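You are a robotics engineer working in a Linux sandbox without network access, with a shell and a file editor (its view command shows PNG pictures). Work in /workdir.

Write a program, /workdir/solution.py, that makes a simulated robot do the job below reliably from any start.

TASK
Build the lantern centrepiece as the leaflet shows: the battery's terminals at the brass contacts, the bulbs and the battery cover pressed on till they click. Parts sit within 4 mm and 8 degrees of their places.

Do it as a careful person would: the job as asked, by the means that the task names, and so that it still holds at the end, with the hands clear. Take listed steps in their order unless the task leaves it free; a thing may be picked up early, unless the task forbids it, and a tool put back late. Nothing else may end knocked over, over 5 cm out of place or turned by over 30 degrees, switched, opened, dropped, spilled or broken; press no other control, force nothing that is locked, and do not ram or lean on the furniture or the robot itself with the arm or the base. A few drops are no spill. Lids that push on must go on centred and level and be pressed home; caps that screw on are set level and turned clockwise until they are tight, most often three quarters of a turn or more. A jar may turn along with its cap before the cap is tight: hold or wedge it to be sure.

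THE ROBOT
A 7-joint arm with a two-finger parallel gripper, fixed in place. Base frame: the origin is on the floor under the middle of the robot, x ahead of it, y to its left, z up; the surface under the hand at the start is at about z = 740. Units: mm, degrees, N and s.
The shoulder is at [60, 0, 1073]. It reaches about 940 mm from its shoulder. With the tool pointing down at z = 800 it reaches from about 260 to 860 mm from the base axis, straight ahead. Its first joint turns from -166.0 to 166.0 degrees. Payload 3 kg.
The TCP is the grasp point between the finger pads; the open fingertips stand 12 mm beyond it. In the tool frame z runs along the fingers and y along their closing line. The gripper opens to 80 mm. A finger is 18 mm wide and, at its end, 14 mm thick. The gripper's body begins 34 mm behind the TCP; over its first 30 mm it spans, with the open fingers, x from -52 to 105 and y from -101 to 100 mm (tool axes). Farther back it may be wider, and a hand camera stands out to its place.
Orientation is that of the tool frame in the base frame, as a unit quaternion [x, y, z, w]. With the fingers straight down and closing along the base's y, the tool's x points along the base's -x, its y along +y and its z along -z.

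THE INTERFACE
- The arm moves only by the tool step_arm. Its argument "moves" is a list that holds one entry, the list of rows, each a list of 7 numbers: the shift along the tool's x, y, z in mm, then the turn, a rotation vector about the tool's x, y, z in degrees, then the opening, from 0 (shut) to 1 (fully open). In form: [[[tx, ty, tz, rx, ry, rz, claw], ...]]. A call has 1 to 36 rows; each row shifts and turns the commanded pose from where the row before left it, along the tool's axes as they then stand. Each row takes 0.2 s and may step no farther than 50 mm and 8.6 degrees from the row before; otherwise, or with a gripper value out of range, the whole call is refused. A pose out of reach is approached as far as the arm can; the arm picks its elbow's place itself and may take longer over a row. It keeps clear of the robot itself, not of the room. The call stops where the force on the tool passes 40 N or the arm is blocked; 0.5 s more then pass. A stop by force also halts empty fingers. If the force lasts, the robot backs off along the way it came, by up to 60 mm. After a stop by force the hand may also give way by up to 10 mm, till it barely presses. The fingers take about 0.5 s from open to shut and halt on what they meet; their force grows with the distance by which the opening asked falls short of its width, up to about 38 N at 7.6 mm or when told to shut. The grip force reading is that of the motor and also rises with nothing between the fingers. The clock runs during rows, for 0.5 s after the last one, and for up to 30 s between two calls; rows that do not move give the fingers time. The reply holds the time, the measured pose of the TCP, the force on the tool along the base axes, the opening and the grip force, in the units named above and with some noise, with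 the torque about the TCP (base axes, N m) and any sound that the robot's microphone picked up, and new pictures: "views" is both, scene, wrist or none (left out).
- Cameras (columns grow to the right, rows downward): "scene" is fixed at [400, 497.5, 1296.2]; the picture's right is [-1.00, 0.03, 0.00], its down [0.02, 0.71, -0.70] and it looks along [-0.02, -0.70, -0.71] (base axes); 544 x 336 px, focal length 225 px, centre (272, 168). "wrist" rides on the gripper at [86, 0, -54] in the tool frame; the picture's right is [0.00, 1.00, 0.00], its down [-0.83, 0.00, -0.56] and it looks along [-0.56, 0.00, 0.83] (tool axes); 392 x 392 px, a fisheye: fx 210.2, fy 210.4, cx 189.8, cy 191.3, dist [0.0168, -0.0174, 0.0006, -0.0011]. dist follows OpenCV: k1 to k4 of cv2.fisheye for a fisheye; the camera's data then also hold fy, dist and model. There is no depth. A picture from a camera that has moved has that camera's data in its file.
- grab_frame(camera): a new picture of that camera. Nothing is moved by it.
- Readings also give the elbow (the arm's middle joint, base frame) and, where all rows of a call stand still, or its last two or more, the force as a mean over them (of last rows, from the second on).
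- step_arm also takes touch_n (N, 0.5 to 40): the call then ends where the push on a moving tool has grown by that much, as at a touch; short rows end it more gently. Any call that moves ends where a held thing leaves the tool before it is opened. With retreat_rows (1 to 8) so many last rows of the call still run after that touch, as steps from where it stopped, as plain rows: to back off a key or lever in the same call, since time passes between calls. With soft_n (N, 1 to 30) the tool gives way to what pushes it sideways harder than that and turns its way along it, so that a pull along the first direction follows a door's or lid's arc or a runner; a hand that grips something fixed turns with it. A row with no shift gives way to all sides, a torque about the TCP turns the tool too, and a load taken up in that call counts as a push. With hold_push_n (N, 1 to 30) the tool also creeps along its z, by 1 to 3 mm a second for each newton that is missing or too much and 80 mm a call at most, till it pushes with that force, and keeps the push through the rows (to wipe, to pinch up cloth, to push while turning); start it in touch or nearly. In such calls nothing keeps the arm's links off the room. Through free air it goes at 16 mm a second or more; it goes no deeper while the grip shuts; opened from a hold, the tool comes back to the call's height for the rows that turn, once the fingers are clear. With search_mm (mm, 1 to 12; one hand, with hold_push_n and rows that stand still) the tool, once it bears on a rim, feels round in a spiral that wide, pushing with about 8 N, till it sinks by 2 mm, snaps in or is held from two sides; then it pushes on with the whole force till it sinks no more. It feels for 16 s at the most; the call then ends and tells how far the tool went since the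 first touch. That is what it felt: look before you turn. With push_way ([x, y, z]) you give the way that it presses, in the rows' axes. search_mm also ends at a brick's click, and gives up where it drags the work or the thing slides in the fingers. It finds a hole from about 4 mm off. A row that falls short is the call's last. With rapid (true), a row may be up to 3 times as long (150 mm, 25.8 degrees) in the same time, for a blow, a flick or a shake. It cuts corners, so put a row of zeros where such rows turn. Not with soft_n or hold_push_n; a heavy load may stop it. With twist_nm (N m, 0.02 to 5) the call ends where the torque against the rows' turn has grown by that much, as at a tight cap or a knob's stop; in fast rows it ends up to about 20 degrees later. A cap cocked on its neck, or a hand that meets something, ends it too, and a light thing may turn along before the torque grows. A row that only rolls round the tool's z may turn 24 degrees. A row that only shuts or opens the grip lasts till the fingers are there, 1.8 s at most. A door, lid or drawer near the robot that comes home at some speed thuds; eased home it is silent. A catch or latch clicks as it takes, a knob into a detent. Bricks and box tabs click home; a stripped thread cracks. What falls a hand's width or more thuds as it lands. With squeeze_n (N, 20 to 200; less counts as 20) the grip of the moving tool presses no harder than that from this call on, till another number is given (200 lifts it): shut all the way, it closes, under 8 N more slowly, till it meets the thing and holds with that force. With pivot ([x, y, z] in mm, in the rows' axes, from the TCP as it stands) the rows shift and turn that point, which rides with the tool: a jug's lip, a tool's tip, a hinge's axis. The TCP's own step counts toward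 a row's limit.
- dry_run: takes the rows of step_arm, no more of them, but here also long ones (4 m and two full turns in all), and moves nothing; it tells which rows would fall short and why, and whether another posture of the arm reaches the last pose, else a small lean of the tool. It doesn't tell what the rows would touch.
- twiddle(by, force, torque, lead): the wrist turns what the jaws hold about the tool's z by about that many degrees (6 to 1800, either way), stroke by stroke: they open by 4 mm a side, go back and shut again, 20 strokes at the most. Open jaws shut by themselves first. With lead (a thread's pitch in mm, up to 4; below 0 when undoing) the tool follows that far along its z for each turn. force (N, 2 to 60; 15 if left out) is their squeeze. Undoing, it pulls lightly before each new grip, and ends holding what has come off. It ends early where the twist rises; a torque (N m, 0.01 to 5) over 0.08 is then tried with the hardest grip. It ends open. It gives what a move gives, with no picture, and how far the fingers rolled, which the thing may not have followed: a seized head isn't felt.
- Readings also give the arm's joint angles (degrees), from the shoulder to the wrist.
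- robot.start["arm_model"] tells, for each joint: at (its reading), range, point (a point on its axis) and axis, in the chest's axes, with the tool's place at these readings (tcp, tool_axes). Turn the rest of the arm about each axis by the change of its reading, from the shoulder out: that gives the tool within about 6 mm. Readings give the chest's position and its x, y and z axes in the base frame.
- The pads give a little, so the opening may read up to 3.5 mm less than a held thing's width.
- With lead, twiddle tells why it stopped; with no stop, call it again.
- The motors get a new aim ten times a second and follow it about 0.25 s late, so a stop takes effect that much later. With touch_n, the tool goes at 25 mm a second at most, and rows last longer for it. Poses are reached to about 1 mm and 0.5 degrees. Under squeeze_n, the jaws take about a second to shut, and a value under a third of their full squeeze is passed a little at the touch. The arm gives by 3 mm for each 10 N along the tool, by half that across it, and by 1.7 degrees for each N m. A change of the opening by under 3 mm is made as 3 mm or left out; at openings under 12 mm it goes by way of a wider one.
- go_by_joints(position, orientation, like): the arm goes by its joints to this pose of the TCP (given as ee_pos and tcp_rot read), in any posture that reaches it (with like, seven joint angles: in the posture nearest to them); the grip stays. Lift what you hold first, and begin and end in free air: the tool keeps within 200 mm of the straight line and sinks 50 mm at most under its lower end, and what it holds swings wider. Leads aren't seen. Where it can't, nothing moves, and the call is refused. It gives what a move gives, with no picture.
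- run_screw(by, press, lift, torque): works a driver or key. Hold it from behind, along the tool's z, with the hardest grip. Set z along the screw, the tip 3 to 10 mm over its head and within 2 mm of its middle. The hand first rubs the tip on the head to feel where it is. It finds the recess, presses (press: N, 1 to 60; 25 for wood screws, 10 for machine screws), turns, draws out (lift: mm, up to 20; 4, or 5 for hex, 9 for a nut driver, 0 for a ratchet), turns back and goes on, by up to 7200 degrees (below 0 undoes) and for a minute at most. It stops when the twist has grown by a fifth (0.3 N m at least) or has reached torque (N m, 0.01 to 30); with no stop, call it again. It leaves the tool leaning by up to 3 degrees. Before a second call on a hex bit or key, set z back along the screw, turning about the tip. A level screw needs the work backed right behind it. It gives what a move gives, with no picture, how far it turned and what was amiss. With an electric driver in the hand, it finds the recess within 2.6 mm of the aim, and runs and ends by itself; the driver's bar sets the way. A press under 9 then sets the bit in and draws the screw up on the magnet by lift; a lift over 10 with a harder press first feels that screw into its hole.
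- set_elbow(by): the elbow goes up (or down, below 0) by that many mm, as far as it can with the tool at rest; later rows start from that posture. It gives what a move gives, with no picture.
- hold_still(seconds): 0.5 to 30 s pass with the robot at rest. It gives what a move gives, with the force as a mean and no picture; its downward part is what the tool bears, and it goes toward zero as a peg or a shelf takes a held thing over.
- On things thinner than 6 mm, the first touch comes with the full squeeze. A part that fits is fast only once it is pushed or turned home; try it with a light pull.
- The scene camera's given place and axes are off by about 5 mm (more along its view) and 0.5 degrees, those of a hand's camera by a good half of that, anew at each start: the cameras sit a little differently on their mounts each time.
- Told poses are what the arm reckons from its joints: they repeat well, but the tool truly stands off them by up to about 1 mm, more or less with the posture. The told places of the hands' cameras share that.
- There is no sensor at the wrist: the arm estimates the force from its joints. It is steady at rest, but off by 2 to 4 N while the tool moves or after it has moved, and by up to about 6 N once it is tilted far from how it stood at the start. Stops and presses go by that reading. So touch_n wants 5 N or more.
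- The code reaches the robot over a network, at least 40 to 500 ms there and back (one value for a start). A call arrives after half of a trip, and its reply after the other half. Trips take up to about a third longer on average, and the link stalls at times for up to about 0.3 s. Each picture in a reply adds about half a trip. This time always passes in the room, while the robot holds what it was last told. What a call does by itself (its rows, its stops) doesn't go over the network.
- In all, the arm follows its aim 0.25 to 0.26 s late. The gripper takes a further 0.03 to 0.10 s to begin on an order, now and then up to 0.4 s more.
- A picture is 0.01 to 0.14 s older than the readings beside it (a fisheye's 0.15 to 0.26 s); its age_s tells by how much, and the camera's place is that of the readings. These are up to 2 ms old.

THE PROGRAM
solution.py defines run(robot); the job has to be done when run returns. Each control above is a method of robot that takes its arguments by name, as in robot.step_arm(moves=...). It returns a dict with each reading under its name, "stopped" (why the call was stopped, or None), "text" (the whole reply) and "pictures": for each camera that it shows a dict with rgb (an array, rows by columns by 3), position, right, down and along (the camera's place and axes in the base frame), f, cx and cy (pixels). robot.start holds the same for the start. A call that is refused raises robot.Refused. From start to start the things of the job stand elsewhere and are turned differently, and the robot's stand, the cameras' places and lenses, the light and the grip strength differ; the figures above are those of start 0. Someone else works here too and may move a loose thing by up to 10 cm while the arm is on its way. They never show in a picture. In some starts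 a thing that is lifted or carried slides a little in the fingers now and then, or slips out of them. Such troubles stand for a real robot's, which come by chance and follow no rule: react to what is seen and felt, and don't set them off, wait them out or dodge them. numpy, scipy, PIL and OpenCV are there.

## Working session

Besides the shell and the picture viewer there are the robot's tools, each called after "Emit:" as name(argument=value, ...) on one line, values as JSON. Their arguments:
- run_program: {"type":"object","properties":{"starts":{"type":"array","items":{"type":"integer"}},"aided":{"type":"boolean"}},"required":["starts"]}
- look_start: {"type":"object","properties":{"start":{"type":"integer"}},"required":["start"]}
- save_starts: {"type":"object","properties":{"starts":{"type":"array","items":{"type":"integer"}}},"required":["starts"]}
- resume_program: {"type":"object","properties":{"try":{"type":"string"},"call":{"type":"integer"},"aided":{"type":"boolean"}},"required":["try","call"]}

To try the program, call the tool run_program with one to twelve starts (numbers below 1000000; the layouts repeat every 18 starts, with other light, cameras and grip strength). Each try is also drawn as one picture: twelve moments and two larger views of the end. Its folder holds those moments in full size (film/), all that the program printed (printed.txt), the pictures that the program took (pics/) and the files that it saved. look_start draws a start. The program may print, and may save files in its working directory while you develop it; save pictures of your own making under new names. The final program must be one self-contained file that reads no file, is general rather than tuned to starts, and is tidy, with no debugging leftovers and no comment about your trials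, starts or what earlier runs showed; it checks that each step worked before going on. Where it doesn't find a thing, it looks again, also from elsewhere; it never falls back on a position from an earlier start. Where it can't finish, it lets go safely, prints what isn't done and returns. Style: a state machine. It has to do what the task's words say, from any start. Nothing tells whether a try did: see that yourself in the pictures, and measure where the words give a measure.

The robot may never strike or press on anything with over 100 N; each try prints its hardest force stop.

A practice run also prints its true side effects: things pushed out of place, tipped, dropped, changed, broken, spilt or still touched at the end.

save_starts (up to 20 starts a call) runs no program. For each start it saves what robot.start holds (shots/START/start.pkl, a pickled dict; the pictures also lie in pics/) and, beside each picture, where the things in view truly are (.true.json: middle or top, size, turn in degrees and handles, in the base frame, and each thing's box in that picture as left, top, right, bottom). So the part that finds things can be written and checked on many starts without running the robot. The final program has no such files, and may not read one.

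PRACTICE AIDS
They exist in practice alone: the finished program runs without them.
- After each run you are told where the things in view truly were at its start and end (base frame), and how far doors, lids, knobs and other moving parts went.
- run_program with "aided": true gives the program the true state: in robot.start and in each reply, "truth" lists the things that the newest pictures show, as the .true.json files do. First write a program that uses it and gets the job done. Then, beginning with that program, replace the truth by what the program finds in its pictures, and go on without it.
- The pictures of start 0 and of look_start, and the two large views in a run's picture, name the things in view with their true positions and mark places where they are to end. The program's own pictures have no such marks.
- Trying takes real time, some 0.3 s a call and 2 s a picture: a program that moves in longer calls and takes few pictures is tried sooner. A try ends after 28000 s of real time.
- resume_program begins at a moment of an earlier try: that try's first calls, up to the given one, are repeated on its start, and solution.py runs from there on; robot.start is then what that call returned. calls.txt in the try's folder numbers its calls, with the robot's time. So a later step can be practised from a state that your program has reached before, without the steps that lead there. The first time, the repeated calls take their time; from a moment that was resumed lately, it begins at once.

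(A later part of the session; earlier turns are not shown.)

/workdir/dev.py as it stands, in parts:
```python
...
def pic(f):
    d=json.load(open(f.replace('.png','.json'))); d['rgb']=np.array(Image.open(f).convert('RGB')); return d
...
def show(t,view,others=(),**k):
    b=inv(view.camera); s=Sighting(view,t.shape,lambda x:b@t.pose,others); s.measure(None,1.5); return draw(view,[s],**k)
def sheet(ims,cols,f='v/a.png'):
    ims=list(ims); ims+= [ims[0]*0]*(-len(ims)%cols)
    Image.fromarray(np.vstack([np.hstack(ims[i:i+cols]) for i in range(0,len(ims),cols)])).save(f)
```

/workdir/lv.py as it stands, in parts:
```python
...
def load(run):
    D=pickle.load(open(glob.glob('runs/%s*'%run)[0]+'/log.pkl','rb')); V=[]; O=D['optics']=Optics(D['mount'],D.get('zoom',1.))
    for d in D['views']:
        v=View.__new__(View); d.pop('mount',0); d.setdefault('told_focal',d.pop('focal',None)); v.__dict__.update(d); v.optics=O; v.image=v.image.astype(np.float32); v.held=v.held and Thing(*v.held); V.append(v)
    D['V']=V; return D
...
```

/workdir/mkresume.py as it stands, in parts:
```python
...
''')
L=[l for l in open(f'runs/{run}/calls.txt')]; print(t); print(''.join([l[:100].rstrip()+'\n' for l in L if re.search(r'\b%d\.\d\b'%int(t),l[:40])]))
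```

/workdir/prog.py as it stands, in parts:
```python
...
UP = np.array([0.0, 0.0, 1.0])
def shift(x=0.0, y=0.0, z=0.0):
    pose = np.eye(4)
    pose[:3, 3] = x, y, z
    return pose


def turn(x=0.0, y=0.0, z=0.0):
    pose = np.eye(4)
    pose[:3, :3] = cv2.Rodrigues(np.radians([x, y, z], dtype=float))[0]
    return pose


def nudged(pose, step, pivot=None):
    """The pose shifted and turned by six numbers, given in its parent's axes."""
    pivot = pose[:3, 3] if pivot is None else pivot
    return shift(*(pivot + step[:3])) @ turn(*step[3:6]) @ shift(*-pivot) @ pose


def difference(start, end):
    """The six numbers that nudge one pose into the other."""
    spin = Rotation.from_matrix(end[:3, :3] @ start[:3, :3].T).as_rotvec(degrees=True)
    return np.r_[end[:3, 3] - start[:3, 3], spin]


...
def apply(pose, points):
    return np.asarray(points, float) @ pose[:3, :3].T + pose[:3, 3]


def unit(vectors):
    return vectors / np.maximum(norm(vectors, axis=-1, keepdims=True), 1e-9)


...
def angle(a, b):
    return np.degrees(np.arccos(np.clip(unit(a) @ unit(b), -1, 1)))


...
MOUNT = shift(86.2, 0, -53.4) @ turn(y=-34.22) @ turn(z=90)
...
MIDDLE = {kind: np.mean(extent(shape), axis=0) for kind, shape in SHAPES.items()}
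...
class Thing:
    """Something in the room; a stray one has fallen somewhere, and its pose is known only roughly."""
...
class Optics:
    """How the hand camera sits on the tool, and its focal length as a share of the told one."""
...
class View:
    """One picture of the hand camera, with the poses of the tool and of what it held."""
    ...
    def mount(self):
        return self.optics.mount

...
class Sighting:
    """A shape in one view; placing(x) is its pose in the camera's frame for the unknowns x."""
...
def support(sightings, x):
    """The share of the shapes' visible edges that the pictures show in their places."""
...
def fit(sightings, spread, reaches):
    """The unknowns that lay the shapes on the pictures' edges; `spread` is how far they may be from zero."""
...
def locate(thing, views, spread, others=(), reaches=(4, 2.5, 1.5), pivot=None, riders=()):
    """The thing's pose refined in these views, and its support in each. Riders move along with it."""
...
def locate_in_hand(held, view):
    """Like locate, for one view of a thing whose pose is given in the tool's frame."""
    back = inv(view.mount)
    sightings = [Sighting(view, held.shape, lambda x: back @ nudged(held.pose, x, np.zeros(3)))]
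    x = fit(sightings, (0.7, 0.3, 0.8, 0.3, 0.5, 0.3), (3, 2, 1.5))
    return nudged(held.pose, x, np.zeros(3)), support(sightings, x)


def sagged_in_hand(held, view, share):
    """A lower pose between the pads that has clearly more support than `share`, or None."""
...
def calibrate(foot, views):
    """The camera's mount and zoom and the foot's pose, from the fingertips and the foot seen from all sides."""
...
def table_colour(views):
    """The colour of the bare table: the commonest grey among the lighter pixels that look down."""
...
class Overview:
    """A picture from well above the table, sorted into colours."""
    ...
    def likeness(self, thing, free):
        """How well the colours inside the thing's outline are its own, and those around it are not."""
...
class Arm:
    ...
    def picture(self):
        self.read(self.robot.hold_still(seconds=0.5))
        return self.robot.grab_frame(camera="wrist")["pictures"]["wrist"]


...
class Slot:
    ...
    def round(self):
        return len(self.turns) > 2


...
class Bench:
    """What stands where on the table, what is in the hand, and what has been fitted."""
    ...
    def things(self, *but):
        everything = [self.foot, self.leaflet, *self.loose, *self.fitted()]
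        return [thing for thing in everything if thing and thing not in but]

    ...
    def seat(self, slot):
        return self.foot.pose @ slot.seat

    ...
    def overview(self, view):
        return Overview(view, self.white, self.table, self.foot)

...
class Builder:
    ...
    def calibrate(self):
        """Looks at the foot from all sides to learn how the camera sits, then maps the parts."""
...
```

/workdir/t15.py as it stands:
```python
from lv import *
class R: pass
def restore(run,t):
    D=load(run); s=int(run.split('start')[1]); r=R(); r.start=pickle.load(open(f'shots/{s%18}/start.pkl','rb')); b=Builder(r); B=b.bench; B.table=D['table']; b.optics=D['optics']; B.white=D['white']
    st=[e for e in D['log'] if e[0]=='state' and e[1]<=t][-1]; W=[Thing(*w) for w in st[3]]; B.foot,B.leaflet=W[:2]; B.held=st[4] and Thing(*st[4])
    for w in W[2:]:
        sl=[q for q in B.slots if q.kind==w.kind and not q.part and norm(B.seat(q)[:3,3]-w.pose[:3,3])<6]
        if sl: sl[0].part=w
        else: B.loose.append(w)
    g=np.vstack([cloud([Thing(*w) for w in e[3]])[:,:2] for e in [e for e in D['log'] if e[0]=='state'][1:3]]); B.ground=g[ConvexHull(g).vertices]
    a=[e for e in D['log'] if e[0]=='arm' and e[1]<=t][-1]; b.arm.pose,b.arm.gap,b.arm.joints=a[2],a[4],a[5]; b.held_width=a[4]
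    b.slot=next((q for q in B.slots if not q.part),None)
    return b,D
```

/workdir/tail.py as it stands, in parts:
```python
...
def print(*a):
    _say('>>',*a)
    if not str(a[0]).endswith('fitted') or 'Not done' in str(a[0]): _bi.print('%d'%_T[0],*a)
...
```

View /workdir/v/a.png

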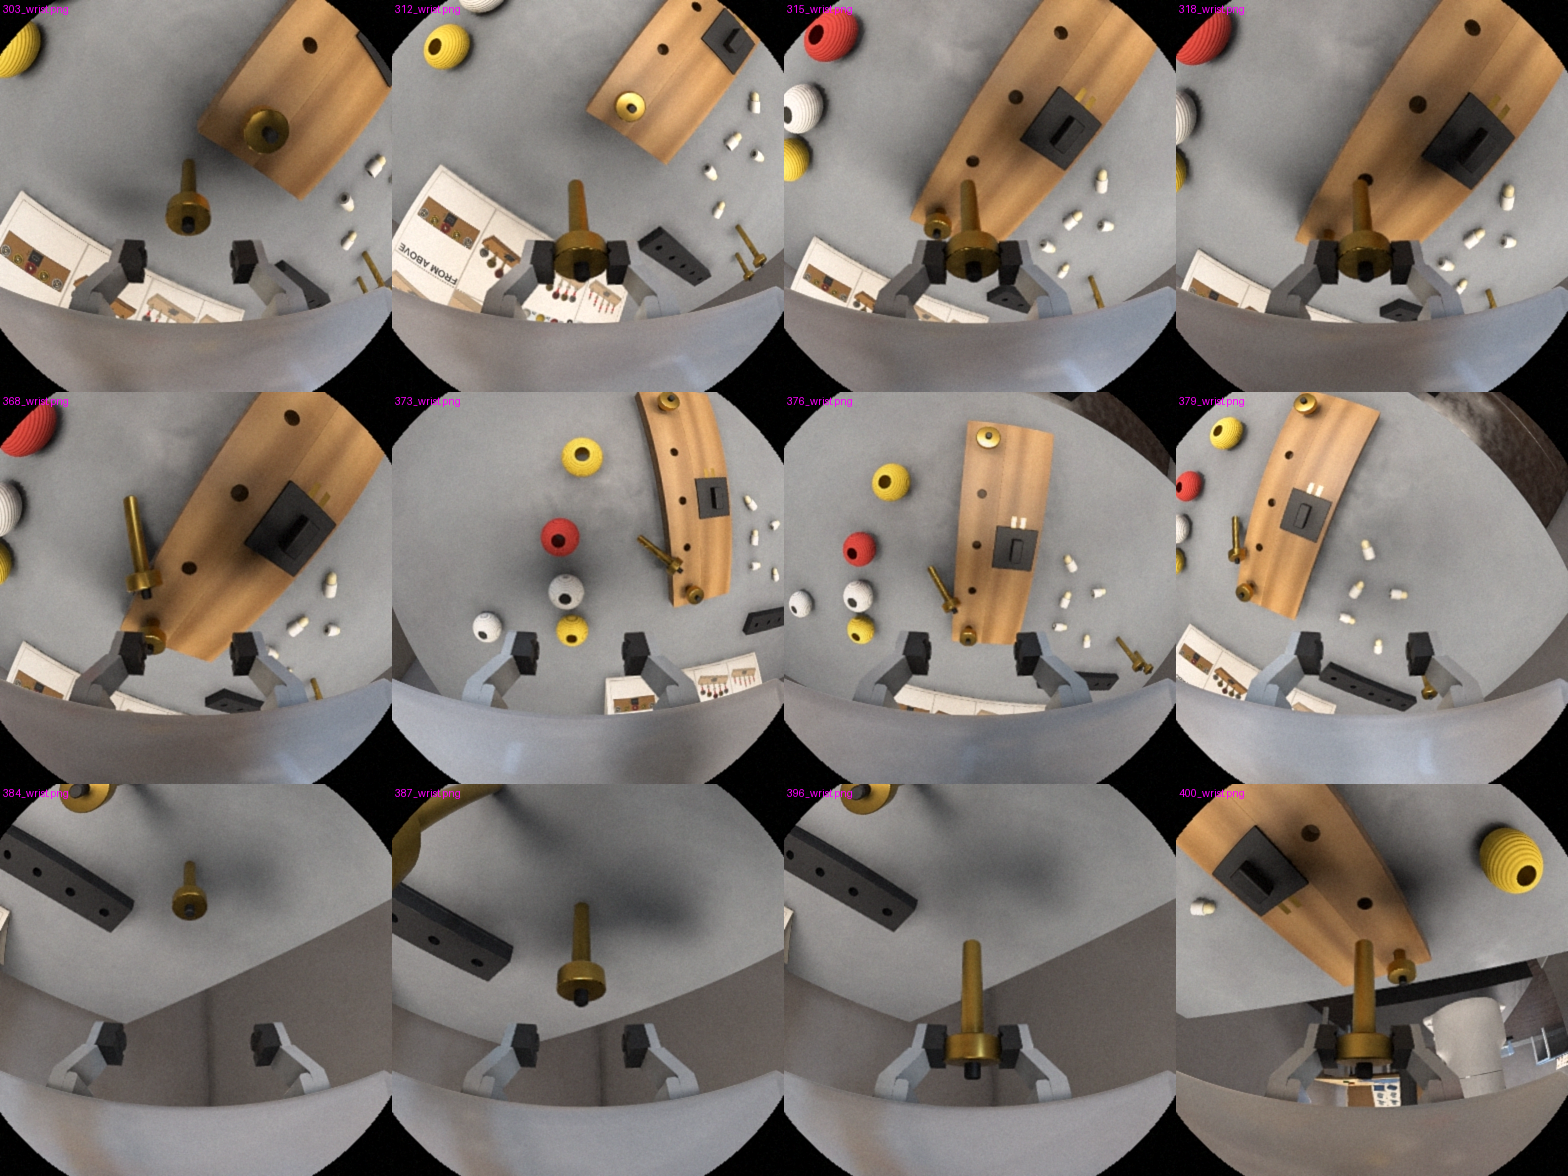

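```bash
cd /workdir && cat mkresume.py resume.py; cat > off.py <<'E'
"""rebuilds a clean run's views offline"""
from dev import *
import os
class Run:
    def __init__(s,run,foot):
        s.dir='runs/'+run; s.nums=sorted(int(os.path.basename(f).split('_')[0]) for f in glob.glob(s.dir+'/pics/*_wrist.png'))[1:]
        s.calls=[(int(l.split()[0]),float(l.split()[1])) for l in open(s.dir+'/calls.txt') if 'grab_frame' in l]
        s.optics=Optics(MOUNT); s.foot=Thing('foot',shift(foot[0],foot[1],740)@turn(z=foot[2]))
    def view(s,n,gap=80,held=None): return View(pic(s.dir+'/pics/%03d_wrist.png'%n),gap,s.optics,held)
    def call(s,n): return s.calls[s.nums.index(n)]
    def cal(s):
        # the four close views after the sweep
        V=[s.view(n) for n in s.nums[:26]]; k=next(i for i,v in enumerate(V) if v.tool[2,3]<740+200)
        m,z,p,sh=calibrate(s.foot,V[k:k+4]); s.optics.mount,s.optics.zoom,s.foot.pose=m,z,p; s.table=p[2,3]
        s.white=table_colour(V[:7]); s.first=V[:k+4]; print('cal',s.nums[k:k+4],sh,p[:3,3],z); return s
    def over(s,n,gap=80): return Overview(s.view(n,gap),s.white,s.table,s.foot)
E
cat > t50.py <<'E'
from off import *
R=Run('030_start204',(465,148,-170)).cal()
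v=R.view(303,46); w=R.view(300,70)
st=Thing('medium stem',shift(676,143,R.table))
p,s=locate(st,[w,v],(2,2,.5,0,0,4),[R.foot]); print(p[:3,3],s)
ims=[show(Thing('medium stem',p),v)]
g=inv(R.view(312).tool); print('tool tilt',angle(R.view(312).tool[:3,2],-UP), R.view(312).tool[2,:3])
t=R.view(312).tool.copy(); t[:3,3]=apply(p,(0,0,70)); held=Thing('medium stem',inv(t)@p)
for n in (312,315,318):
    v=R.view(n,26)
    q,s=locate_in_hand(held,v); print(n,R.call(n),'plain',difference(held.pose,q),s,'sag',sagged_in_hand(held,v,s) is not None)
    ims.append(show(Thing(held.kind,v.tool@q),v))
    back=inv(v.mount); S=[Sighting(v,held.shape,lambda x: back@nudged(held.pose,x,np.zeros(3)))]
    x=fit(S,(4,.5,4,4,8,4),(8,6,4,3,2,1.5)); print('   wide',x,support(S,x)); ims.append(show(Thing(held.kind,v.tool@nudged(held.pose,x,np.zeros(3))),v))
sheet(ims,4)
E
python t50.py
```

```text
"""mkresume.py RUN t : writes resume.py, a dev tail that takes up the map of that run at its last CHOOSE before t"""
from t15 import *
import re,base64
run,t=sys.argv[1],float(sys.argv[2])
t=[float(l.split()[0]) for l in open(f'runs/{run}/log.txt') if len(l.split())>1 and l.split()[1]=='CHOOSE' and float(l.split()[0])<=t][-1]
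b,D=restore(run,t+.01); B=b.bench; s=int(run.split('start')[1]); S=pickle.load(open(f'shots/{s%18}/start.pkl','rb')); S={k:S[k] for k in('arm_model','chest position','chest axes')}
P=lambda x:(x.kind,x.pose.tolist())
st=dict(start=S,mount=D['mount'].tolist(),zoom=float(D.get('zoom',1)),table=float(B.table),white=B.white.tolist(),ground=B.ground.tolist(),foot=P(B.foot),leaflet=P(B.leaflet),loose=[P(x) for x in B.loose],slots=[q.part and P(q.part) for q in B.slots])
open('resume.py','w').write('\n_ST=%r\n'%st+'''
_init=Builder.__init__
def _i(self,robot):
    robot.start.update(_ST['start']); _init(self,robot); B=self.bench; T=lambda w:Thing(w[0],np.array(w[1]))
    self.optics=Optics(np.array(_ST['mount']),_ST['zoom']); B.table=_ST['table']; B.white=np.array(_ST['white']); B.ground=np.array(_ST['ground'])
    B.foot,B.leaflet,B.loose=T(_ST['foot']),T(_ST['leaflet']),[T(w) for w in _ST['loose']]; self.arm.opening=self.arm.gap/80
    for q,w in zip(B.slots,_ST['slots']): q.part=w and T(w); q.clicked=bool(w)
Builder.__init__=_i
Builder.survey=lambda self:State.CHOOSE
''')
L=[l for l in open(f'runs/{run}/calls.txt')]; print(t); print(''.join([l[:100].rstrip()+'\n' for l in L if re.search(r'\b%d\.\d\b'%int(t),l[:40])]))

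_ST={'start': {'arm_model': {'at': [43.83, 0.25, 0.74, 130.85, -0.01, 48.92, 44.55], 'range': [[-164.0, 164.0], [-99.0, 99.0], [-164.0, 164.0], [6.0, 174.0], [-164.0, 164.0], [-33.0, 179.0], [-209.0, 119.0]], 'point': [[60.0, 0.0, 0.0], [60.0, 0.0, 0.0], [61.0, 0.9, 316.0], [119.8, 58.8, 315.6], [364.6, 299.9, 125.4], [364.6, 299.9, 125.4], [427.2, 361.7, 18.3]], 'axis': [[0.0, 0.0, 1.0], [-0.6925, 0.7214, 0.0], [0.0031, 0.003, 1.0], [-0.7017, 0.7125, 0.0001], [0.5369, 0.5288, -0.6574], [-0.7018, 0.7124, -0.0001], [-0.0002, -0.0003, -1.0]], 'slides': [False, False, False, False, False, False, False], 'tcp': [427.2, 361.6, -81.7], 'tool_axes': [[-1.0, -0.0004, 0.0002], [-0.0004, 1.0, -0.0003], [-0.0002, -0.0003, -1.0]]}, 'chest position': [-0.1, -0.1, 1073.1], 'chest axes': [[1.0, 0.0004, 0.0], [-0.0004, 1.0, 0.0], [0.0, 0.0, 1.0]]}, 'mount': [[0.002886546917102636, -0.8206390099011261, -0.5714396584726988, 87.5279105208558], [0.9999878908670949, 9.1186449463604e-05, 0.004920345944194755, 2.796924744456752], [-0.0039857202704761925, -0.5714469416433434, 0.8206293358882527, -51.49988180479215], [0.0, 0.0, 0.0, 1.0]], 'zoom': 0.9944566144294225, 'table': 739.966679793523, 'white': [166.0, 164.0, 164.0], 'ground': [[1010.109607384597, -109.13965924820101], [1002.1567919891104, 310.78503962921116], [743.9151933895859, 480.11133597082363], [647.293414672356, 495.12918512829856], [644.2529938140773, 494.954520506112], [641.3276691894197, 494.1076778016672], [638.6641287892826, 492.6311212429334], [636.3959336538793, 490.598891545278], [383.61217167996864, 254.45681127240687], [384.590025668012, 243.01958304211723], [469.27223697736935, -376.5327415509034], [471.8431865058485, -383.1515852473963], [476.0396158587013, -388.8794866120417], [481.5755453104584, -393.3260986326435],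 [488.07371041753834, -396.18839204837155], [495.0912719666193, -397.27130629310744], [502.14999473520015, -396.5010425506729], [745.0319412024296, -312.89900579648906], [751.4771232397652, -309.91932429300647], [951.2139128095147, -188.01904513404347], [956.5820902968711, -183.37129903288528], [1010.1096073828699, -109.1396592682373]], 'foot': ('foot', [[-0.033889338520453643, 0.9994255913946984, -8.806408101000364e-10, 596.2310429704795], [-0.9994255913947008, -0.03388933852045364, -1.1724791565505856e-08, 65.84603690857398], [-1.1747901078864708e-08, 4.827895319961106e-10, 0.9999999999999999, 739.9666797935221], [0.0, 0.0, 0.0, 1.0]]), 'leaflet': ('leaflet', [[0.018935274751158575, 0.9998207116128861, -6.517523906121405e-12, 816.1672644804054], [-0.9998207116128861, 0.018935274751158575, -7.560857577439673e-11, 97.22498798778491], [-7.547160892893442e-11, 7.948024545605255e-12, 0.9999999999999998, 741.2687502287109], [0.0, 0.0, 0.0, 1.0]]), 'loose': [('yellow lantern', [[0.999821292619838, -0.018904571510521554, 1.731660717643248e-11, 936.6297221634761], [0.018904571510521558, 0.999821292619838, -6.442925496114558e-12, -165.61469477113744], [-1.719171182515244e-11, 6.769137136465038e-12, 1.0, 739.966679793523], [0.0, 0.0, 0.0, 1.0]]), ('red lantern', [[0.9996225176361533, -0.027474028367868192, 3.157428013921185e-11, 657.0291881738372], [0.027474028367868192, 0.9996225176361533, -2.8016039547313744e-11, -166.5917131384255], [-3.079264794003008e-11, 2.8872936654719573e-11, 1.0, 739.966679793523], [0.0, 0.0, 0.0, 1.0]]), ('holder', [[0.002585046914306534, 0.9999966587606435, 1.7834245847685896e-11, 719.0700075760182], [-0.9999966587606435, 0.002585046914306534, 1.925607036045413e-11, 360.4019388444758], [1.9209903659121422e-11, -1.788396410445762e-11, 1.0, 739.966679793523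], [0.0, 0.0, 0.0, 1.0]])], 'slots': [('battery', [[-0.033889338520453643, 0.9994255913946984, -8.806408101000364e-10, 573.7439671572299], [-0.9994255913947008, -0.03388933852045364, -1.1724791565505856e-08, 66.60854693383087], [-1.1747901078864708e-08, 4.827895319961106e-10, 0.9999999999999999, 747.7666797826589], [0.0, 0.0, 0.0, 1.0]]), ('cover', [[-0.033889338520453643, 0.9994255913946984, -8.806408101000364e-10, 573.7439671418191], [-0.9994255913947008, -0.03388933852045364, -1.1724791565505856e-08, 66.60854672864691], [-1.1747901078864708e-08, 4.827895319961106e-10, 0.9999999999999999, 765.266679782659], [0.0, 0.0, 0.0, 1.0]]), ('short stem', [[-0.033889338520453643, 0.9994255913946984, -8.806408101000364e-10, 631.3580883348731], [-0.9994255913947008, -0.03388933852045364, -1.1724791565505856e-08, 204.73538372135675], [-1.1747901078864708e-08, 4.827895319961106e-10, 0.9999999999999999, 747.7666814529051], [0.0, 0.0, 0.0, 1.0]]), ('short stem', [[-0.033889338520453643, 0.9994255913946984, -8.806408101000364e-10, 621.8690735491458], [-0.9994255913947008, -0.03388933852045364, -1.1724791565505856e-08, -75.10378186915928], [-1.1747901078864708e-08, 4.827895319961106e-10, 0.9999999999999999, 747.7666781634927], [0.0, 0.0, 0.0, 1.0]]), ('medium stem', [[-0.033889338520453643, 0.9994255913946984, -8.806408101000364e-10, 628.985834638441], [-0.9994255913947008, -0.03388933852045364, -1.1724791565505856e-08, 134.77559232372784], [-1.1747901078864708e-08, 4.827895319961106e-10, 0.9999999999999999, 747.7666806305518], [0.0, 0.0, 0.0, 1.0]]), ('medium stem', [[-0.033889338520453643, 0.9994255913946984, -8.806408101000364e-10, 624.2413272455775], [-0.9994255913947008, -0.03388933852045364, -1.1724791565505856e-08, -5.143990471530284], [-1.1747901078864708e-08, 4.827895319961106e-10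, 0.9999999999999999, 747.7666789858457], [0.0, 0.0, 0.0, 1.0]]), ('long stem', [[-0.033889338520453643, 0.9994255913946984, -8.806408101000364e-10, 626.6135809420094], [-0.9994255913947008, -0.03388933852045364, -1.1724791565505856e-08, 64.81580092609883], [-1.1747901078864708e-08, 4.827895319961106e-10, 0.9999999999999999, 747.7666798081987], [0.0, 0.0, 0.0, 1.0]]), ('bulb', [[-0.033889338520453643, 0.9994255913946984, -8.806408101000364e-10, 631.3580882908406], [-0.9994255913947008, -0.03388933852045364, -1.1724791565505856e-08, 204.73538313511722], [-1.1747901078864708e-08, 4.827895319961106e-10, 0.9999999999999999, 797.7666814529051], [0.0, 0.0, 0.0, 1.0]]), ('bulb', [[-0.033889338520453643, 0.9994255913946984, -8.806408101000364e-10, 621.8690735051138], [-0.9994255913947008, -0.03388933852045364, -1.1724791565505856e-08, -75.10378245539893], [-1.1747901078864708e-08, 4.827895319961106e-10, 0.9999999999999999, 797.7666781634927], [0.0, 0.0, 0.0, 1.0]]), ('bulb', [[-0.033889338520453643, 0.9994255913946984, -8.806408101000364e-10, 628.9858345723933], [-0.9994255913947008, -0.03388933852045364, -1.1724791565505856e-08, 134.7755914443685], [-1.1747901078864708e-08, 4.827895319961106e-10, 0.9999999999999999, 822.7666806305518], [0.0, 0.0, 0.0, 1.0]]), ('bulb', [[-0.033889338520453643, 0.9994255913946984, -8.806408101000364e-10, 624.2413271795295], [-0.9994255913947008, -0.03388933852045364, -1.1724791565505856e-08, -5.143991350889631], [-1.1747901078864708e-08, 4.827895319961106e-10, 0.9999999999999999, 822.7666789858456], [0.0, 0.0, 0.0, 1.0]]), ('bulb', [[-0.033889338520453643, 0.9994255913946984, -8.806408101000364e-10, 626.6135808539451], [-0.9994255913947008, -0.03388933852045364, -1.1724791565505856e-08, 64.81579975361966], [-1.1747901078864708e-08, 4.827895319961106e-10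, 0.9999999999999999, 847.7666798081988], [0.0, 0.0, 0.0, 1.0]]), ('white lantern', [[-0.033889338520453643, 0.9994255913946984, -8.806408101000364e-10, 631.3580882908406], [-0.9994255913947008, -0.03388933852045364, -1.1724791565505856e-08, 204.73538313511727], [-1.1747901078864708e-08, 4.827895319961106e-10, 0.9999999999999999, 797.7666814529049], [0.0, 0.0, 0.0, 1.0]]), ('white lantern', [[-0.033889338520453643, 0.9994255913946984, -8.806408101000364e-10, 621.8690735051136], [-0.9994255913947008, -0.03388933852045364, -1.1724791565505856e-08, -75.10378245539887], [-1.1747901078864708e-08, 4.827895319961106e-10, 0.9999999999999999, 797.7666781634925], [0.0, 0.0, 0.0, 1.0]]), ('yellow lantern', [[-0.033889338520453643, 0.9994255913946984, -8.806408101000364e-10, 628.9858345723928], [-0.9994255913947008, -0.03388933852045364, -1.1724791565505856e-08, 134.77559144436844], [-1.1747901078864708e-08, 4.827895319961106e-10, 0.9999999999999999, 822.7666806305518], [0.0, 0.0, 0.0, 1.0]]), None, None]}

_init=Builder.__init__
def _i(self,robot):
    robot.start.update(_ST['start']); _init(self,robot); B=self.bench; T=lambda w:Thing(w[0],np.array(w[1]))
    self.optics=Optics(np.array(_ST['mount']),_ST['zoom']); B.table=_ST['table']; B.white=np.array(_ST['white']); B.ground=np.array(_ST['ground'])
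    B.foot,B.leaflet,B.loose=T(_ST['foot']),T(_ST['leaflet']),[T(w) for w in _ST['loose']]; self.arm.opening=self.arm.gap/80
    for q,w in zip(B.slots,_ST['slots']): q.part=w and T(w); q.clicked=bool(w)
Builder.__init__=_i
Builder.survey=lambda self:State.CHOOSE
cal [68, 71, 75, 79] 0.9256857869303321 [465.31 148.04 739.68] 1.0027641937518117
[676.02 143.08 739.61] [0.85 0.79]
tool tilt 0.5076063661739447 [ 0.    0.01 -1.  ]
312 (276, 382.8) plain [-0.   -0.4  -0.04  0.13  0.05 -0.  ] 0.204669110606548 sag False
   wide [ 0.03  0.11  4.98  2.71 -1.48  0.15] 0.8687738975979195
315 (279, 386.0) plain [ 0.07 -0.31  0.16  0.1  -0.04 -0.  ] 0.1580118633249472 sag False
   wide [-0.07  0.08  5.13  2.75 -1.52  0.01] 0.8982889746130466
318 (282, 389.1) plain [ 0.1  -0.24  0.14  0.08 -0.   -0.  ] 0.14805267419206117 sag False
   wide [-0.26  0.07  5.18  2.63 -0.99  0.  ] 0.8721150794037174
```

View /workdir/v/a.png

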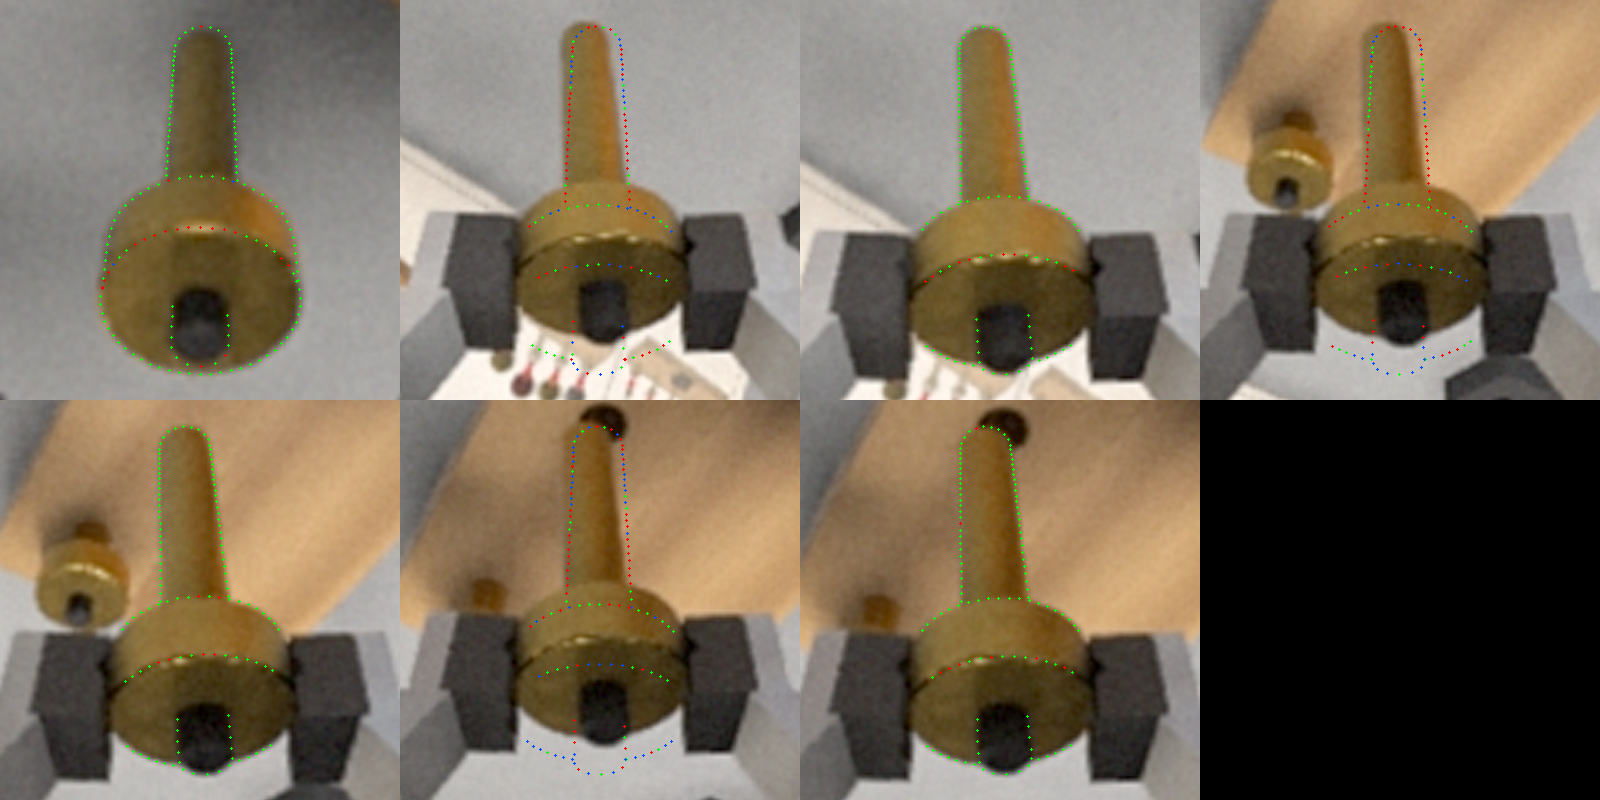

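```bash
cd /workdir && cat > t51.py <<'E'
from off import *
R=Run('030_start204',(465,148,-170)).cal()
B=Bench(); B.foot,B.table,B.white=R.foot,R.table,R.white
for k in (0,1,2,3): B.slots[k].part=Thing(B.slots[k].kind,B.seat(B.slots[k]))
sl=B.slots[4]; sl.part=Thing(sl.kind,B.seat(sl)); print(sl.part.centre)
ims=[]
for ns in ([368],[373,376,379]):
    V=[R.view(n,46) for n in ns]
    for z in (0,4,8):
        p,s=locate(Thing(sl.kind,shift(z=z)@B.seat(sl)),V,(1,1,1.5,0,0,.5),B.things(sl.part)); print(ns,z,s,[round(B.overview(v).likeness(Thing(sl.kind,p),B.overview(v).shown),2) for v in V])
        if z==0: ims+=[show(Thing(sl.kind,p),v,B.things(sl.part)) for v in V]
sl.part=None
for k in (5,6): B.slots[k].part=Thing(B.slots[k].kind,B.seat(B.slots[k]))
for k in (7,8): B.slots[k].part=Thing(B.slots[k].kind,B.seat(B.slots[k]))
print([ (n,R.call(n)[1]) for n in R.nums if 540<n<760])
sheet(ims,4)
R=Run('030_start208',(613,98,-91)).cal()
print([ (n,R.call(n)[1]) for n in R.nums if 250<n<520])
E
python t51.py
```

```text
cal [68, 71, 75, 79] 0.9256857869303321 [465.31 148.04 739.68] 1.0027641937518117
[539.51 130.21 788.88]
[368] 0 [0.31] [np.float64(0.0)]
[368] 4 [0.3] [np.float64(0.0)]
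[368] 8 [0.28] [np.float64(0.0)]
[373, 376, 379] 0 [0.27 0.27 0.35] [np.float64(0.0), np.float64(0.0), np.float64(0.14)]
[373, 376, 379] 4 [0.33 0.26 0.33] [np.float64(0.0), np.float64(0.0), np.float64(0.16)]
[373, 376, 379] 8 [0.32 0.29 0.36] [np.float64(0.0), np.float64(0.0), np.float64(0.18)]
[(544, 658.3), (548, 664.8), (552, 673.9), (555, 676.5), (558, 679.0), (563, 686.0), (573, 703.9), (576, 706.9), (579, 710.0), (582, 713.0), (585, 716.7), (588, 719.6), (592, 722.6), (596, 727.9), (599, 730.6), (602, 733.2), (605, 736.6), (608, 739.3), (611, 741.9), (614, 745.3), (617, 748.0), (620, 751.4), (625, 761.1), (628, 764.1), (631, 766.7), (634, 771.6), (637, 774.8), (640, 777.5), (645, 788.4), (648, 791.4), (651, 795.2), (654, 799.2), (658, 802.9), (661, 805.9), (664, 809.1), (668, 814.0), (671, 816.9), (674, 820.3), (677, 823.0), (680, 826.4), (683, 829.2), (686, 831.8), (689, 834.5), (692, 837.8), (697, 846.8), (700, 849.5), (703, 852.4), (707, 858.1), (710, 861.6), (713, 864.5), (718, 875.6), (721, 879.2), (724, 882.1), (727, 885.2), (730, 888.3), (734, 892.0), (737, 895.0), (741, 899.6), (744, 902.3), (747, 905.0), (750, 908.5), (753, 911.1), (756, 913.7), (759, 916.5)]
cal [65, 69, 72, 76] 0.9331343663616793 [613.18  97.56 740.42] 0.9979374387031043
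[(252, 298.0), (255, 300.9), (265, 313.3), (272, 320.6), (275, 323.5), (287, 338.2), (290, 340.7), (293, 344.1), (298, 354.2), (302, 357.8), (305, 361.5), (308, 364.5), (311, 367.5), (314, 370.5), (317, 374.2), (322, 379.1), (325, 382.5), (328, 385.2), (331, 388.0), (334, 391.0), (337, 393.6), (341, 397.1), (344, 400.4), (347, 403.1), (350, 410.6), (353, 414.3), (356, 417.1), (360, 420.4), (363, 424.4), (366, 427.2), (369, 430.1), (373, 434.8), (376, 438.2), (379, 440.8), (383, 444.2), (386, 446.9), (389, 449.5), (392, 452.9), (395, 455.7), (398, 458.5), (403, 467.5), (406, 470.4), (409, 474.1), (412, 477.0), (415, 480.6), (418, 483.6), (421, 486.5), (425, 491.9), (429, 494.6), (432, 498.0), (435, 500.8), (438, 503.6), (441, 506.9), (444, 509.6), (447, 512.2), (450, 514.9), (454, 522.4), (457, 525.3), (460, 528.6), (463, 531.7), (466, 534.9), (469, 537.8), (472, 540.9), (476, 546.5), (480, 549.1), (483, 551.8), (486, 554.7), (489, 557.5), (492, 560.3), (495, 563.7), (498, 566.3), (501, 569.1), (505, 577.6), (509, 581.3), (512, 584.2), (515, 587.4), (518, 591.0)]
```

View /workdir/v/a.png

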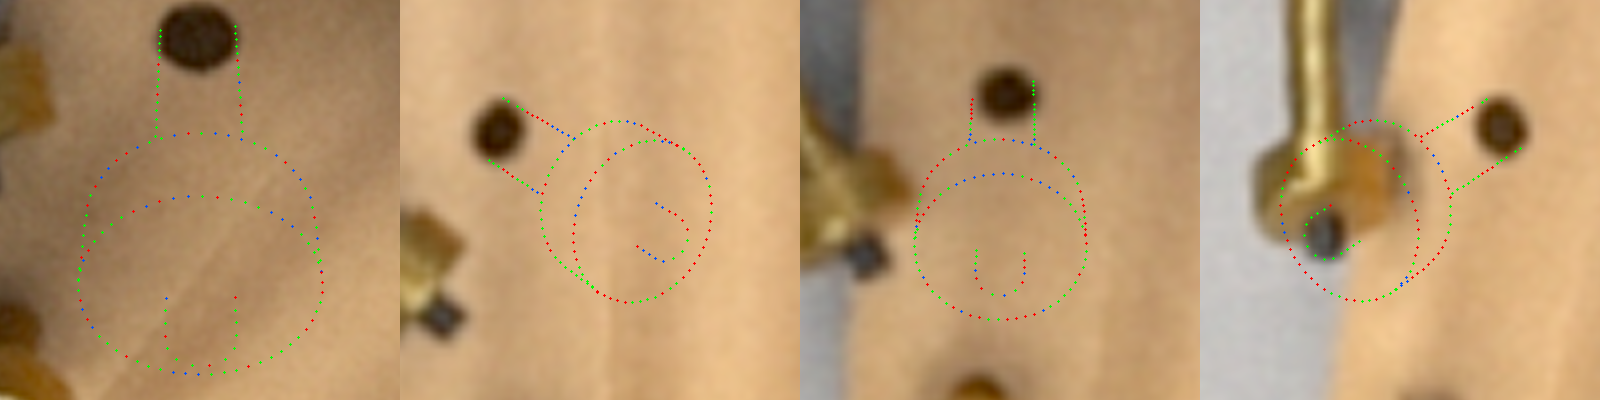

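```bash
cd /workdir && ls -d runs/*/ | sed 's/runs.//; s/_.*//' | uniq -c | tr '\n' ' '; ls runs/*/log.pkl | wc -l; df -h . | tail -1; cat t15.py; cat > t52.py <<'E'
import pickle,glob,sys,numpy as np,collections
S=collections.defaultdict(list); H=collections.defaultdict(list); T=collections.defaultdict(list)
for f in sorted(sum((glob.glob('runs/%s*/log.pkl'%p) for p in sys.argv[1:]),[])):
    L=pickle.load(open(f,'rb'))['log']; g=collections.defaultdict(list)
    for e in L:
        if e[0]=='loc' and e[2]=='standing_proud': g[e[1],e[3],tuple(e[6]),tuple(e[4][:2,3].round())].append(e[7].max(initial=0))
        if e[0]=='loc' and e[2]=='target': T[e[3]].append(e[7].max())
        if e[0]=='hold': H[e[2]].append((e[6],f[5:-8],e[1]))
    for (t,k,v,_),s in g.items(): S[k,len(v)>1].append((max(s),f[5:-8],t))
for k in sorted(S):
    a=sorted(S[k]); print(k,len(a),np.percentile([x[0] for x in a],[5,25,50]).round(2),[(round(float(x[0]),2),x[1][:3]+x[1][9:],round(x[2])) for x in a[:6]])
print()
for k in sorted(H):
    a=sorted(H[k]); print(k,len(a),np.percentile([x[0] for x in a],[1,5,10,25,50]).round(2))
for k in T: print('target',k,len(T[k]),np.percentile(T[k],[0,1,5,10,25,50]).round(2))
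E
python t52.py 022 023 024 025 026 027 028 029 031
```

```text
      1 002       1 003       1 004       1 005       1 006       1 007       6 008      12 009       1 010       6 011       3 012       4 013       7 014       1 015       2 016       1 017       1 018       4 019      12 020       1 021       4 022       4 023       6 024       6 025       5 026      12 027       6 028       2 029      12 030       2 031 89
/dev/vda        252G   12G   70G  15% /
from lv import *
class R: pass
def restore(run,t):
    D=load(run); s=int(run.split('start')[1]); r=R(); r.start=pickle.load(open(f'shots/{s%18}/start.pkl','rb')); b=Builder(r); B=b.bench; B.table=D['table']; b.optics=D['optics']; B.white=D['white']
    st=[e for e in D['log'] if e[0]=='state' and e[1]<=t][-1]; W=[Thing(*w) for w in st[3]]; B.foot,B.leaflet=W[:2]; B.held=st[4] and Thing(*st[4])
    for w in W[2:]:
        sl=[q for q in B.slots if q.kind==w.kind and not q.part and norm(B.seat(q)[:3,3]-w.pose[:3,3])<6]
        if sl: sl[0].part=w
        else: B.loose.append(w)
    g=np.vstack([cloud([Thing(*w) for w in e[3]])[:,:2] for e in [e for e in D['log'] if e[0]=='state'][1:3]]); B.ground=g[ConvexHull(g).vertices]
    a=[e for e in D['log'] if e[0]=='arm' and e[1]<=t][-1]; b.arm.pose,b.arm.gap,b.arm.joints=a[2],a[4],a[5]; b.held_width=a[4]
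    b.slot=next((q for q in B.slots if not q.part),None)
    return b,D
('battery', False) 41 [0.63 0.69 0.74] [(0.6, '028122', 174), (0.62, '026103', 602), (0.63, '031208', 147), (0.63, '026106', 266), (0.64, '02392', 240), (0.64, '028119', 145)]
('bulb', False) 156 [0.57 0.67 0.77] [(0.27, '028122', 1679), (0.48, '02497', 754), (0.53, '027108', 636), (0.54, '028123', 777), (0.54, '028122', 927), (0.55, '027113', 540)]
('bulb', True) 1 [0.35 0.35 0.35] [(0.35, '028122', 1691)]
('cover', False) 38 [0.58 0.66 0.74] [(0.57, '028119', 190), (0.58, '026104', 684), (0.58, '02498', 326), (0.61, '02392', 495), (0.61, '02390', 595), (0.62, '027112', 203)]
('cover', True) 27 [0.69 0.74 0.77] [(0.68, '02497', 1168), (0.68, '029121', 1309), (0.69, '028119', 1320), (0.73, '029122', 1350), (0.73, '027115', 905), (0.74, '027116', 853)]
('long stem', False) 36 [0.69 0.76 0.8 ] [(0.68, '028122', 526), (0.68, '028123', 522), (0.69, '029122', 541), (0.7, '028122', 1472), (0.73, '02390', 790), (0.74, '028120', 472)]
('long stem', True) 5 [0.83 0.83 0.94] [(0.83, '029121', 1034), (0.83, '029121', 1273), (0.94, '029122', 1192), (0.97, '029122', 1309), (0.98, '029121', 1380)]
('medium stem', False) 60 [0.72 0.76 0.79] [(0.71, '02390', 749), (0.71, '027117', 386), (0.72, '027114', 347), (0.72, '029121', 558), (0.72, '02392', 668), (0.73, '028124', 370)]
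('red lantern', False) 24 [0.6  0.64 0.67] [(0.6, '029121', 1297), (0.6, '027110', 888), (0.6, '027111', 1164), (0.6, '027113', 884), (0.63, '027117', 936), (0.63, '029122', 1217)]
('red lantern', True) 24 [0.77 0.8  0.86] [(0.72, '027110', 896), (0.77, '028119', 1420), (0.78, '031204', 863), (0.79, '029122', 1350), (0.8, '027114', 814), (0.8, '028124', 1282)]
('short stem', False) 61 [0.67 0.71 0.74] [(0.61, '02390', 633), (0.63, '027108', 219), (0.66, '028124', 214), (0.67, '024100', 693), (0.67, '031204', 280), (0.67, '028123', 321)]
('white lantern', False) 61 [0.56 0.67 0.7 ] [(0.49, '02497', 1049), (0.56, '031204', 731), (0.56, '027116', 737), (0.56, '028121', 1052), (0.57, '028119', 1185), (0.58, '029121', 1146)]
('white lantern', True) 46 [0.7  0.81 0.86] [(0.67, '02497', 1168), (0.67, '027110', 896), (0.7, '028124', 1282), (0.7, '02499', 1566), (0.74, '028119', 1420), (0.75, '027112', 824)]
('yellow lantern', False) 54 [0.55 0.66 0.7 ] [(0.53, '02396', 1262), (0.54, '02497', 1088), (0.55, '027112', 777), (0.55, '027110', 852), (0.56, '029122', 1105), (0.61, '028121', 1092)]
('yellow lantern', True) 48 [0.76 0.82 0.86] [(0.71, '02497', 1168), (0.74, '028119', 1420), (0.75, '028119', 1420), (0.77, '028124', 1282), (0.78, '028120', 1362), (0.8, '027112', 824)]

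battery 196 [0.12 0.33 0.46 0.57 0.67]
bulb 585 [0.2  0.54 0.58 0.64 0.7 ]
cover 156 [0.22 0.49 0.55 0.62 0.72]
long stem 94 [0.64 0.71 0.73 0.78 0.82]
medium stem 214 [0.55 0.65 0.7  0.74 0.79]
red lantern 89 [0.26 0.38 0.46 0.53 0.62]
short stem 191 [0.26 0.62 0.68 0.72 0.77]
white lantern 165 [0.13 0.27 0.35 0.51 0.62]
yellow lantern 162 [0.2  0.35 0.41 0.53 0.62]
target short stem 228 [0.5  0.52 0.58 0.6  0.71 0.78]
target medium stem 242 [0.   0.   0.04 0.58 0.73 0.78]
target long stem 106 [0.22 0.27 0.63 0.67 0.74 0.81]
```

```bash
cd /workdir && cat lv.py | head -30; export OMP_NUM_THREADS=1 OPENBLAS_NUM_THREADS=1; cat > t53.py <<'E'
from lv import *
def fih(held,view,spread,reaches):
    back=inv(view.mount); S=[Sighting(view,held.shape,lambda x: back@nudged(held.pose,x,np.zeros(3)))]
    x=fit(S,spread,reaches); return nudged(held.pose,x,np.zeros(3)),support(S,x)
out=[]
for f in sorted(sum((glob.glob('runs/%s*/log.pkl'%p) for p in sys.argv[2:]),[])):
    run=f[5:-8]; D=load(run)
    for e in D['log']:
        if e[0]!='hold': continue
        v=D['V'][e[5][0]] if 'V' in D else D['views'][e[5][0]]; held=Thing(e[2],e[3]); v.held=None
        p,s=locate_in_hand(held,v)
        if s>0.66: continue
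        sag=sagged_in_hand(held,v,s); cur=p if sag is None else sag; sc=s if sag is None else locate_in_hand(Thing(held.kind,sag),v)[1]
        down=unit(v.tool[2,:3]*[-1,0,-1])
        W=[fih(Thing(held.kind,shift(*by*down)@held.pose),v,(1.5,.3,1.5,2,3,2),(5,3,2,1.5)) for by in (0,3,6,9,12)]
        w,sw=max(W,key=lambda a:a[1])
        c=lambda q:apply(v.tool@q,MIDDLE[held.kind])
        tr=min(v.truth or [],key=lambda t:norm(np.array(t['centre'])-c(cur)),default=None)
        if tr and norm(np.array(tr['centre'])-c(cur))>25: tr=None
        tl=lambda q:angle((v.tool@q)[:3,2],UP)
        out.append(dict(run=run,t=e[1],kind=held.kind,s=s,sc=sc,sw=sw,sag=sag is not None,d=difference(cur,w),ang=angle(down,-v.mount[:3,3]),ec=tr and c(cur)-tr['centre'],ew=tr and c(w)-tr['centre'],tilt=(tl(cur),tl(w),tr and tr['tilt']),idx=e[5][0]))
pickle.dump(out,open(sys.argv[1],'wb'))
E
(time python t53.py v/h1.pkl 027 031 022 025) 2>&1 | tail -8 & (python t53.py v/h2.pkl 023 024 026 028 029) 2>&1 | tail -5; wait
```

```text
"""python3 lv.py RUN view-indices... : draws the logged fits in those views"""
from dev import *
def load(run):
    D=pickle.load(open(glob.glob('runs/%s*'%run)[0]+'/log.pkl','rb')); V=[]; O=D['optics']=Optics(D['mount'],D.get('zoom',1.))
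    for d in D['views']:
        v=View.__new__(View); d.pop('mount',0); d.setdefault('told_focal',d.pop('focal',None)); v.__dict__.update(d); v.optics=O; v.image=v.image.astype(np.float32); v.held=v.held and Thing(*v.held); V.append(v)
    D['V']=V; return D
def fits(D,i):
    v=D['V'][i]
    for e in D['log']:
        if e[0]=='loc' and e[6][-1]==i: yield e[2],Thing(e[3],e[5]),[Thing(*o) for o in e[8]]+([v.held] if v.held else [])
        if e[0]=='hold' and e[5][-1]==i: yield 'hold',Thing(e[2],v.tool@e[4]),[]
def picture(D,i,size=500,box=None,only=None):
    v=D['V'][i]; b=inv(v.camera); S=[]
    for who,t,oth in fits(D,i):
        if only and only not in t.kind: continue
        s=Sighting(v,t.shape,lambda x,t=t:b@t.pose,oth); s.measure(None,1.5); S.append(s)
    if not S: im=cv2.resize(v.image,(size,size)).astype(np.uint8)
    else: im=draw(v,S,size=size,box=box)
    cv2.putText(im,str(i),(4,16),0,.55,(255,255,0),2); return im
if __name__=='__main__':
    D=load(sys.argv[1]); A=sys.argv[2:]; ims=[]
    for a in A:
        a=a.split(':'); ims.append(picture(D,int(a[0]),500 if len(A)<=6 else 380,box=None if len(a)>1 else (196,196,196),only=a[1] if len(a)>1 else None))
    sheet(ims,3 if len(A)<=6 else 4)

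real	0m38.795s
user	0m36.046s
sys	0m1.396s
```

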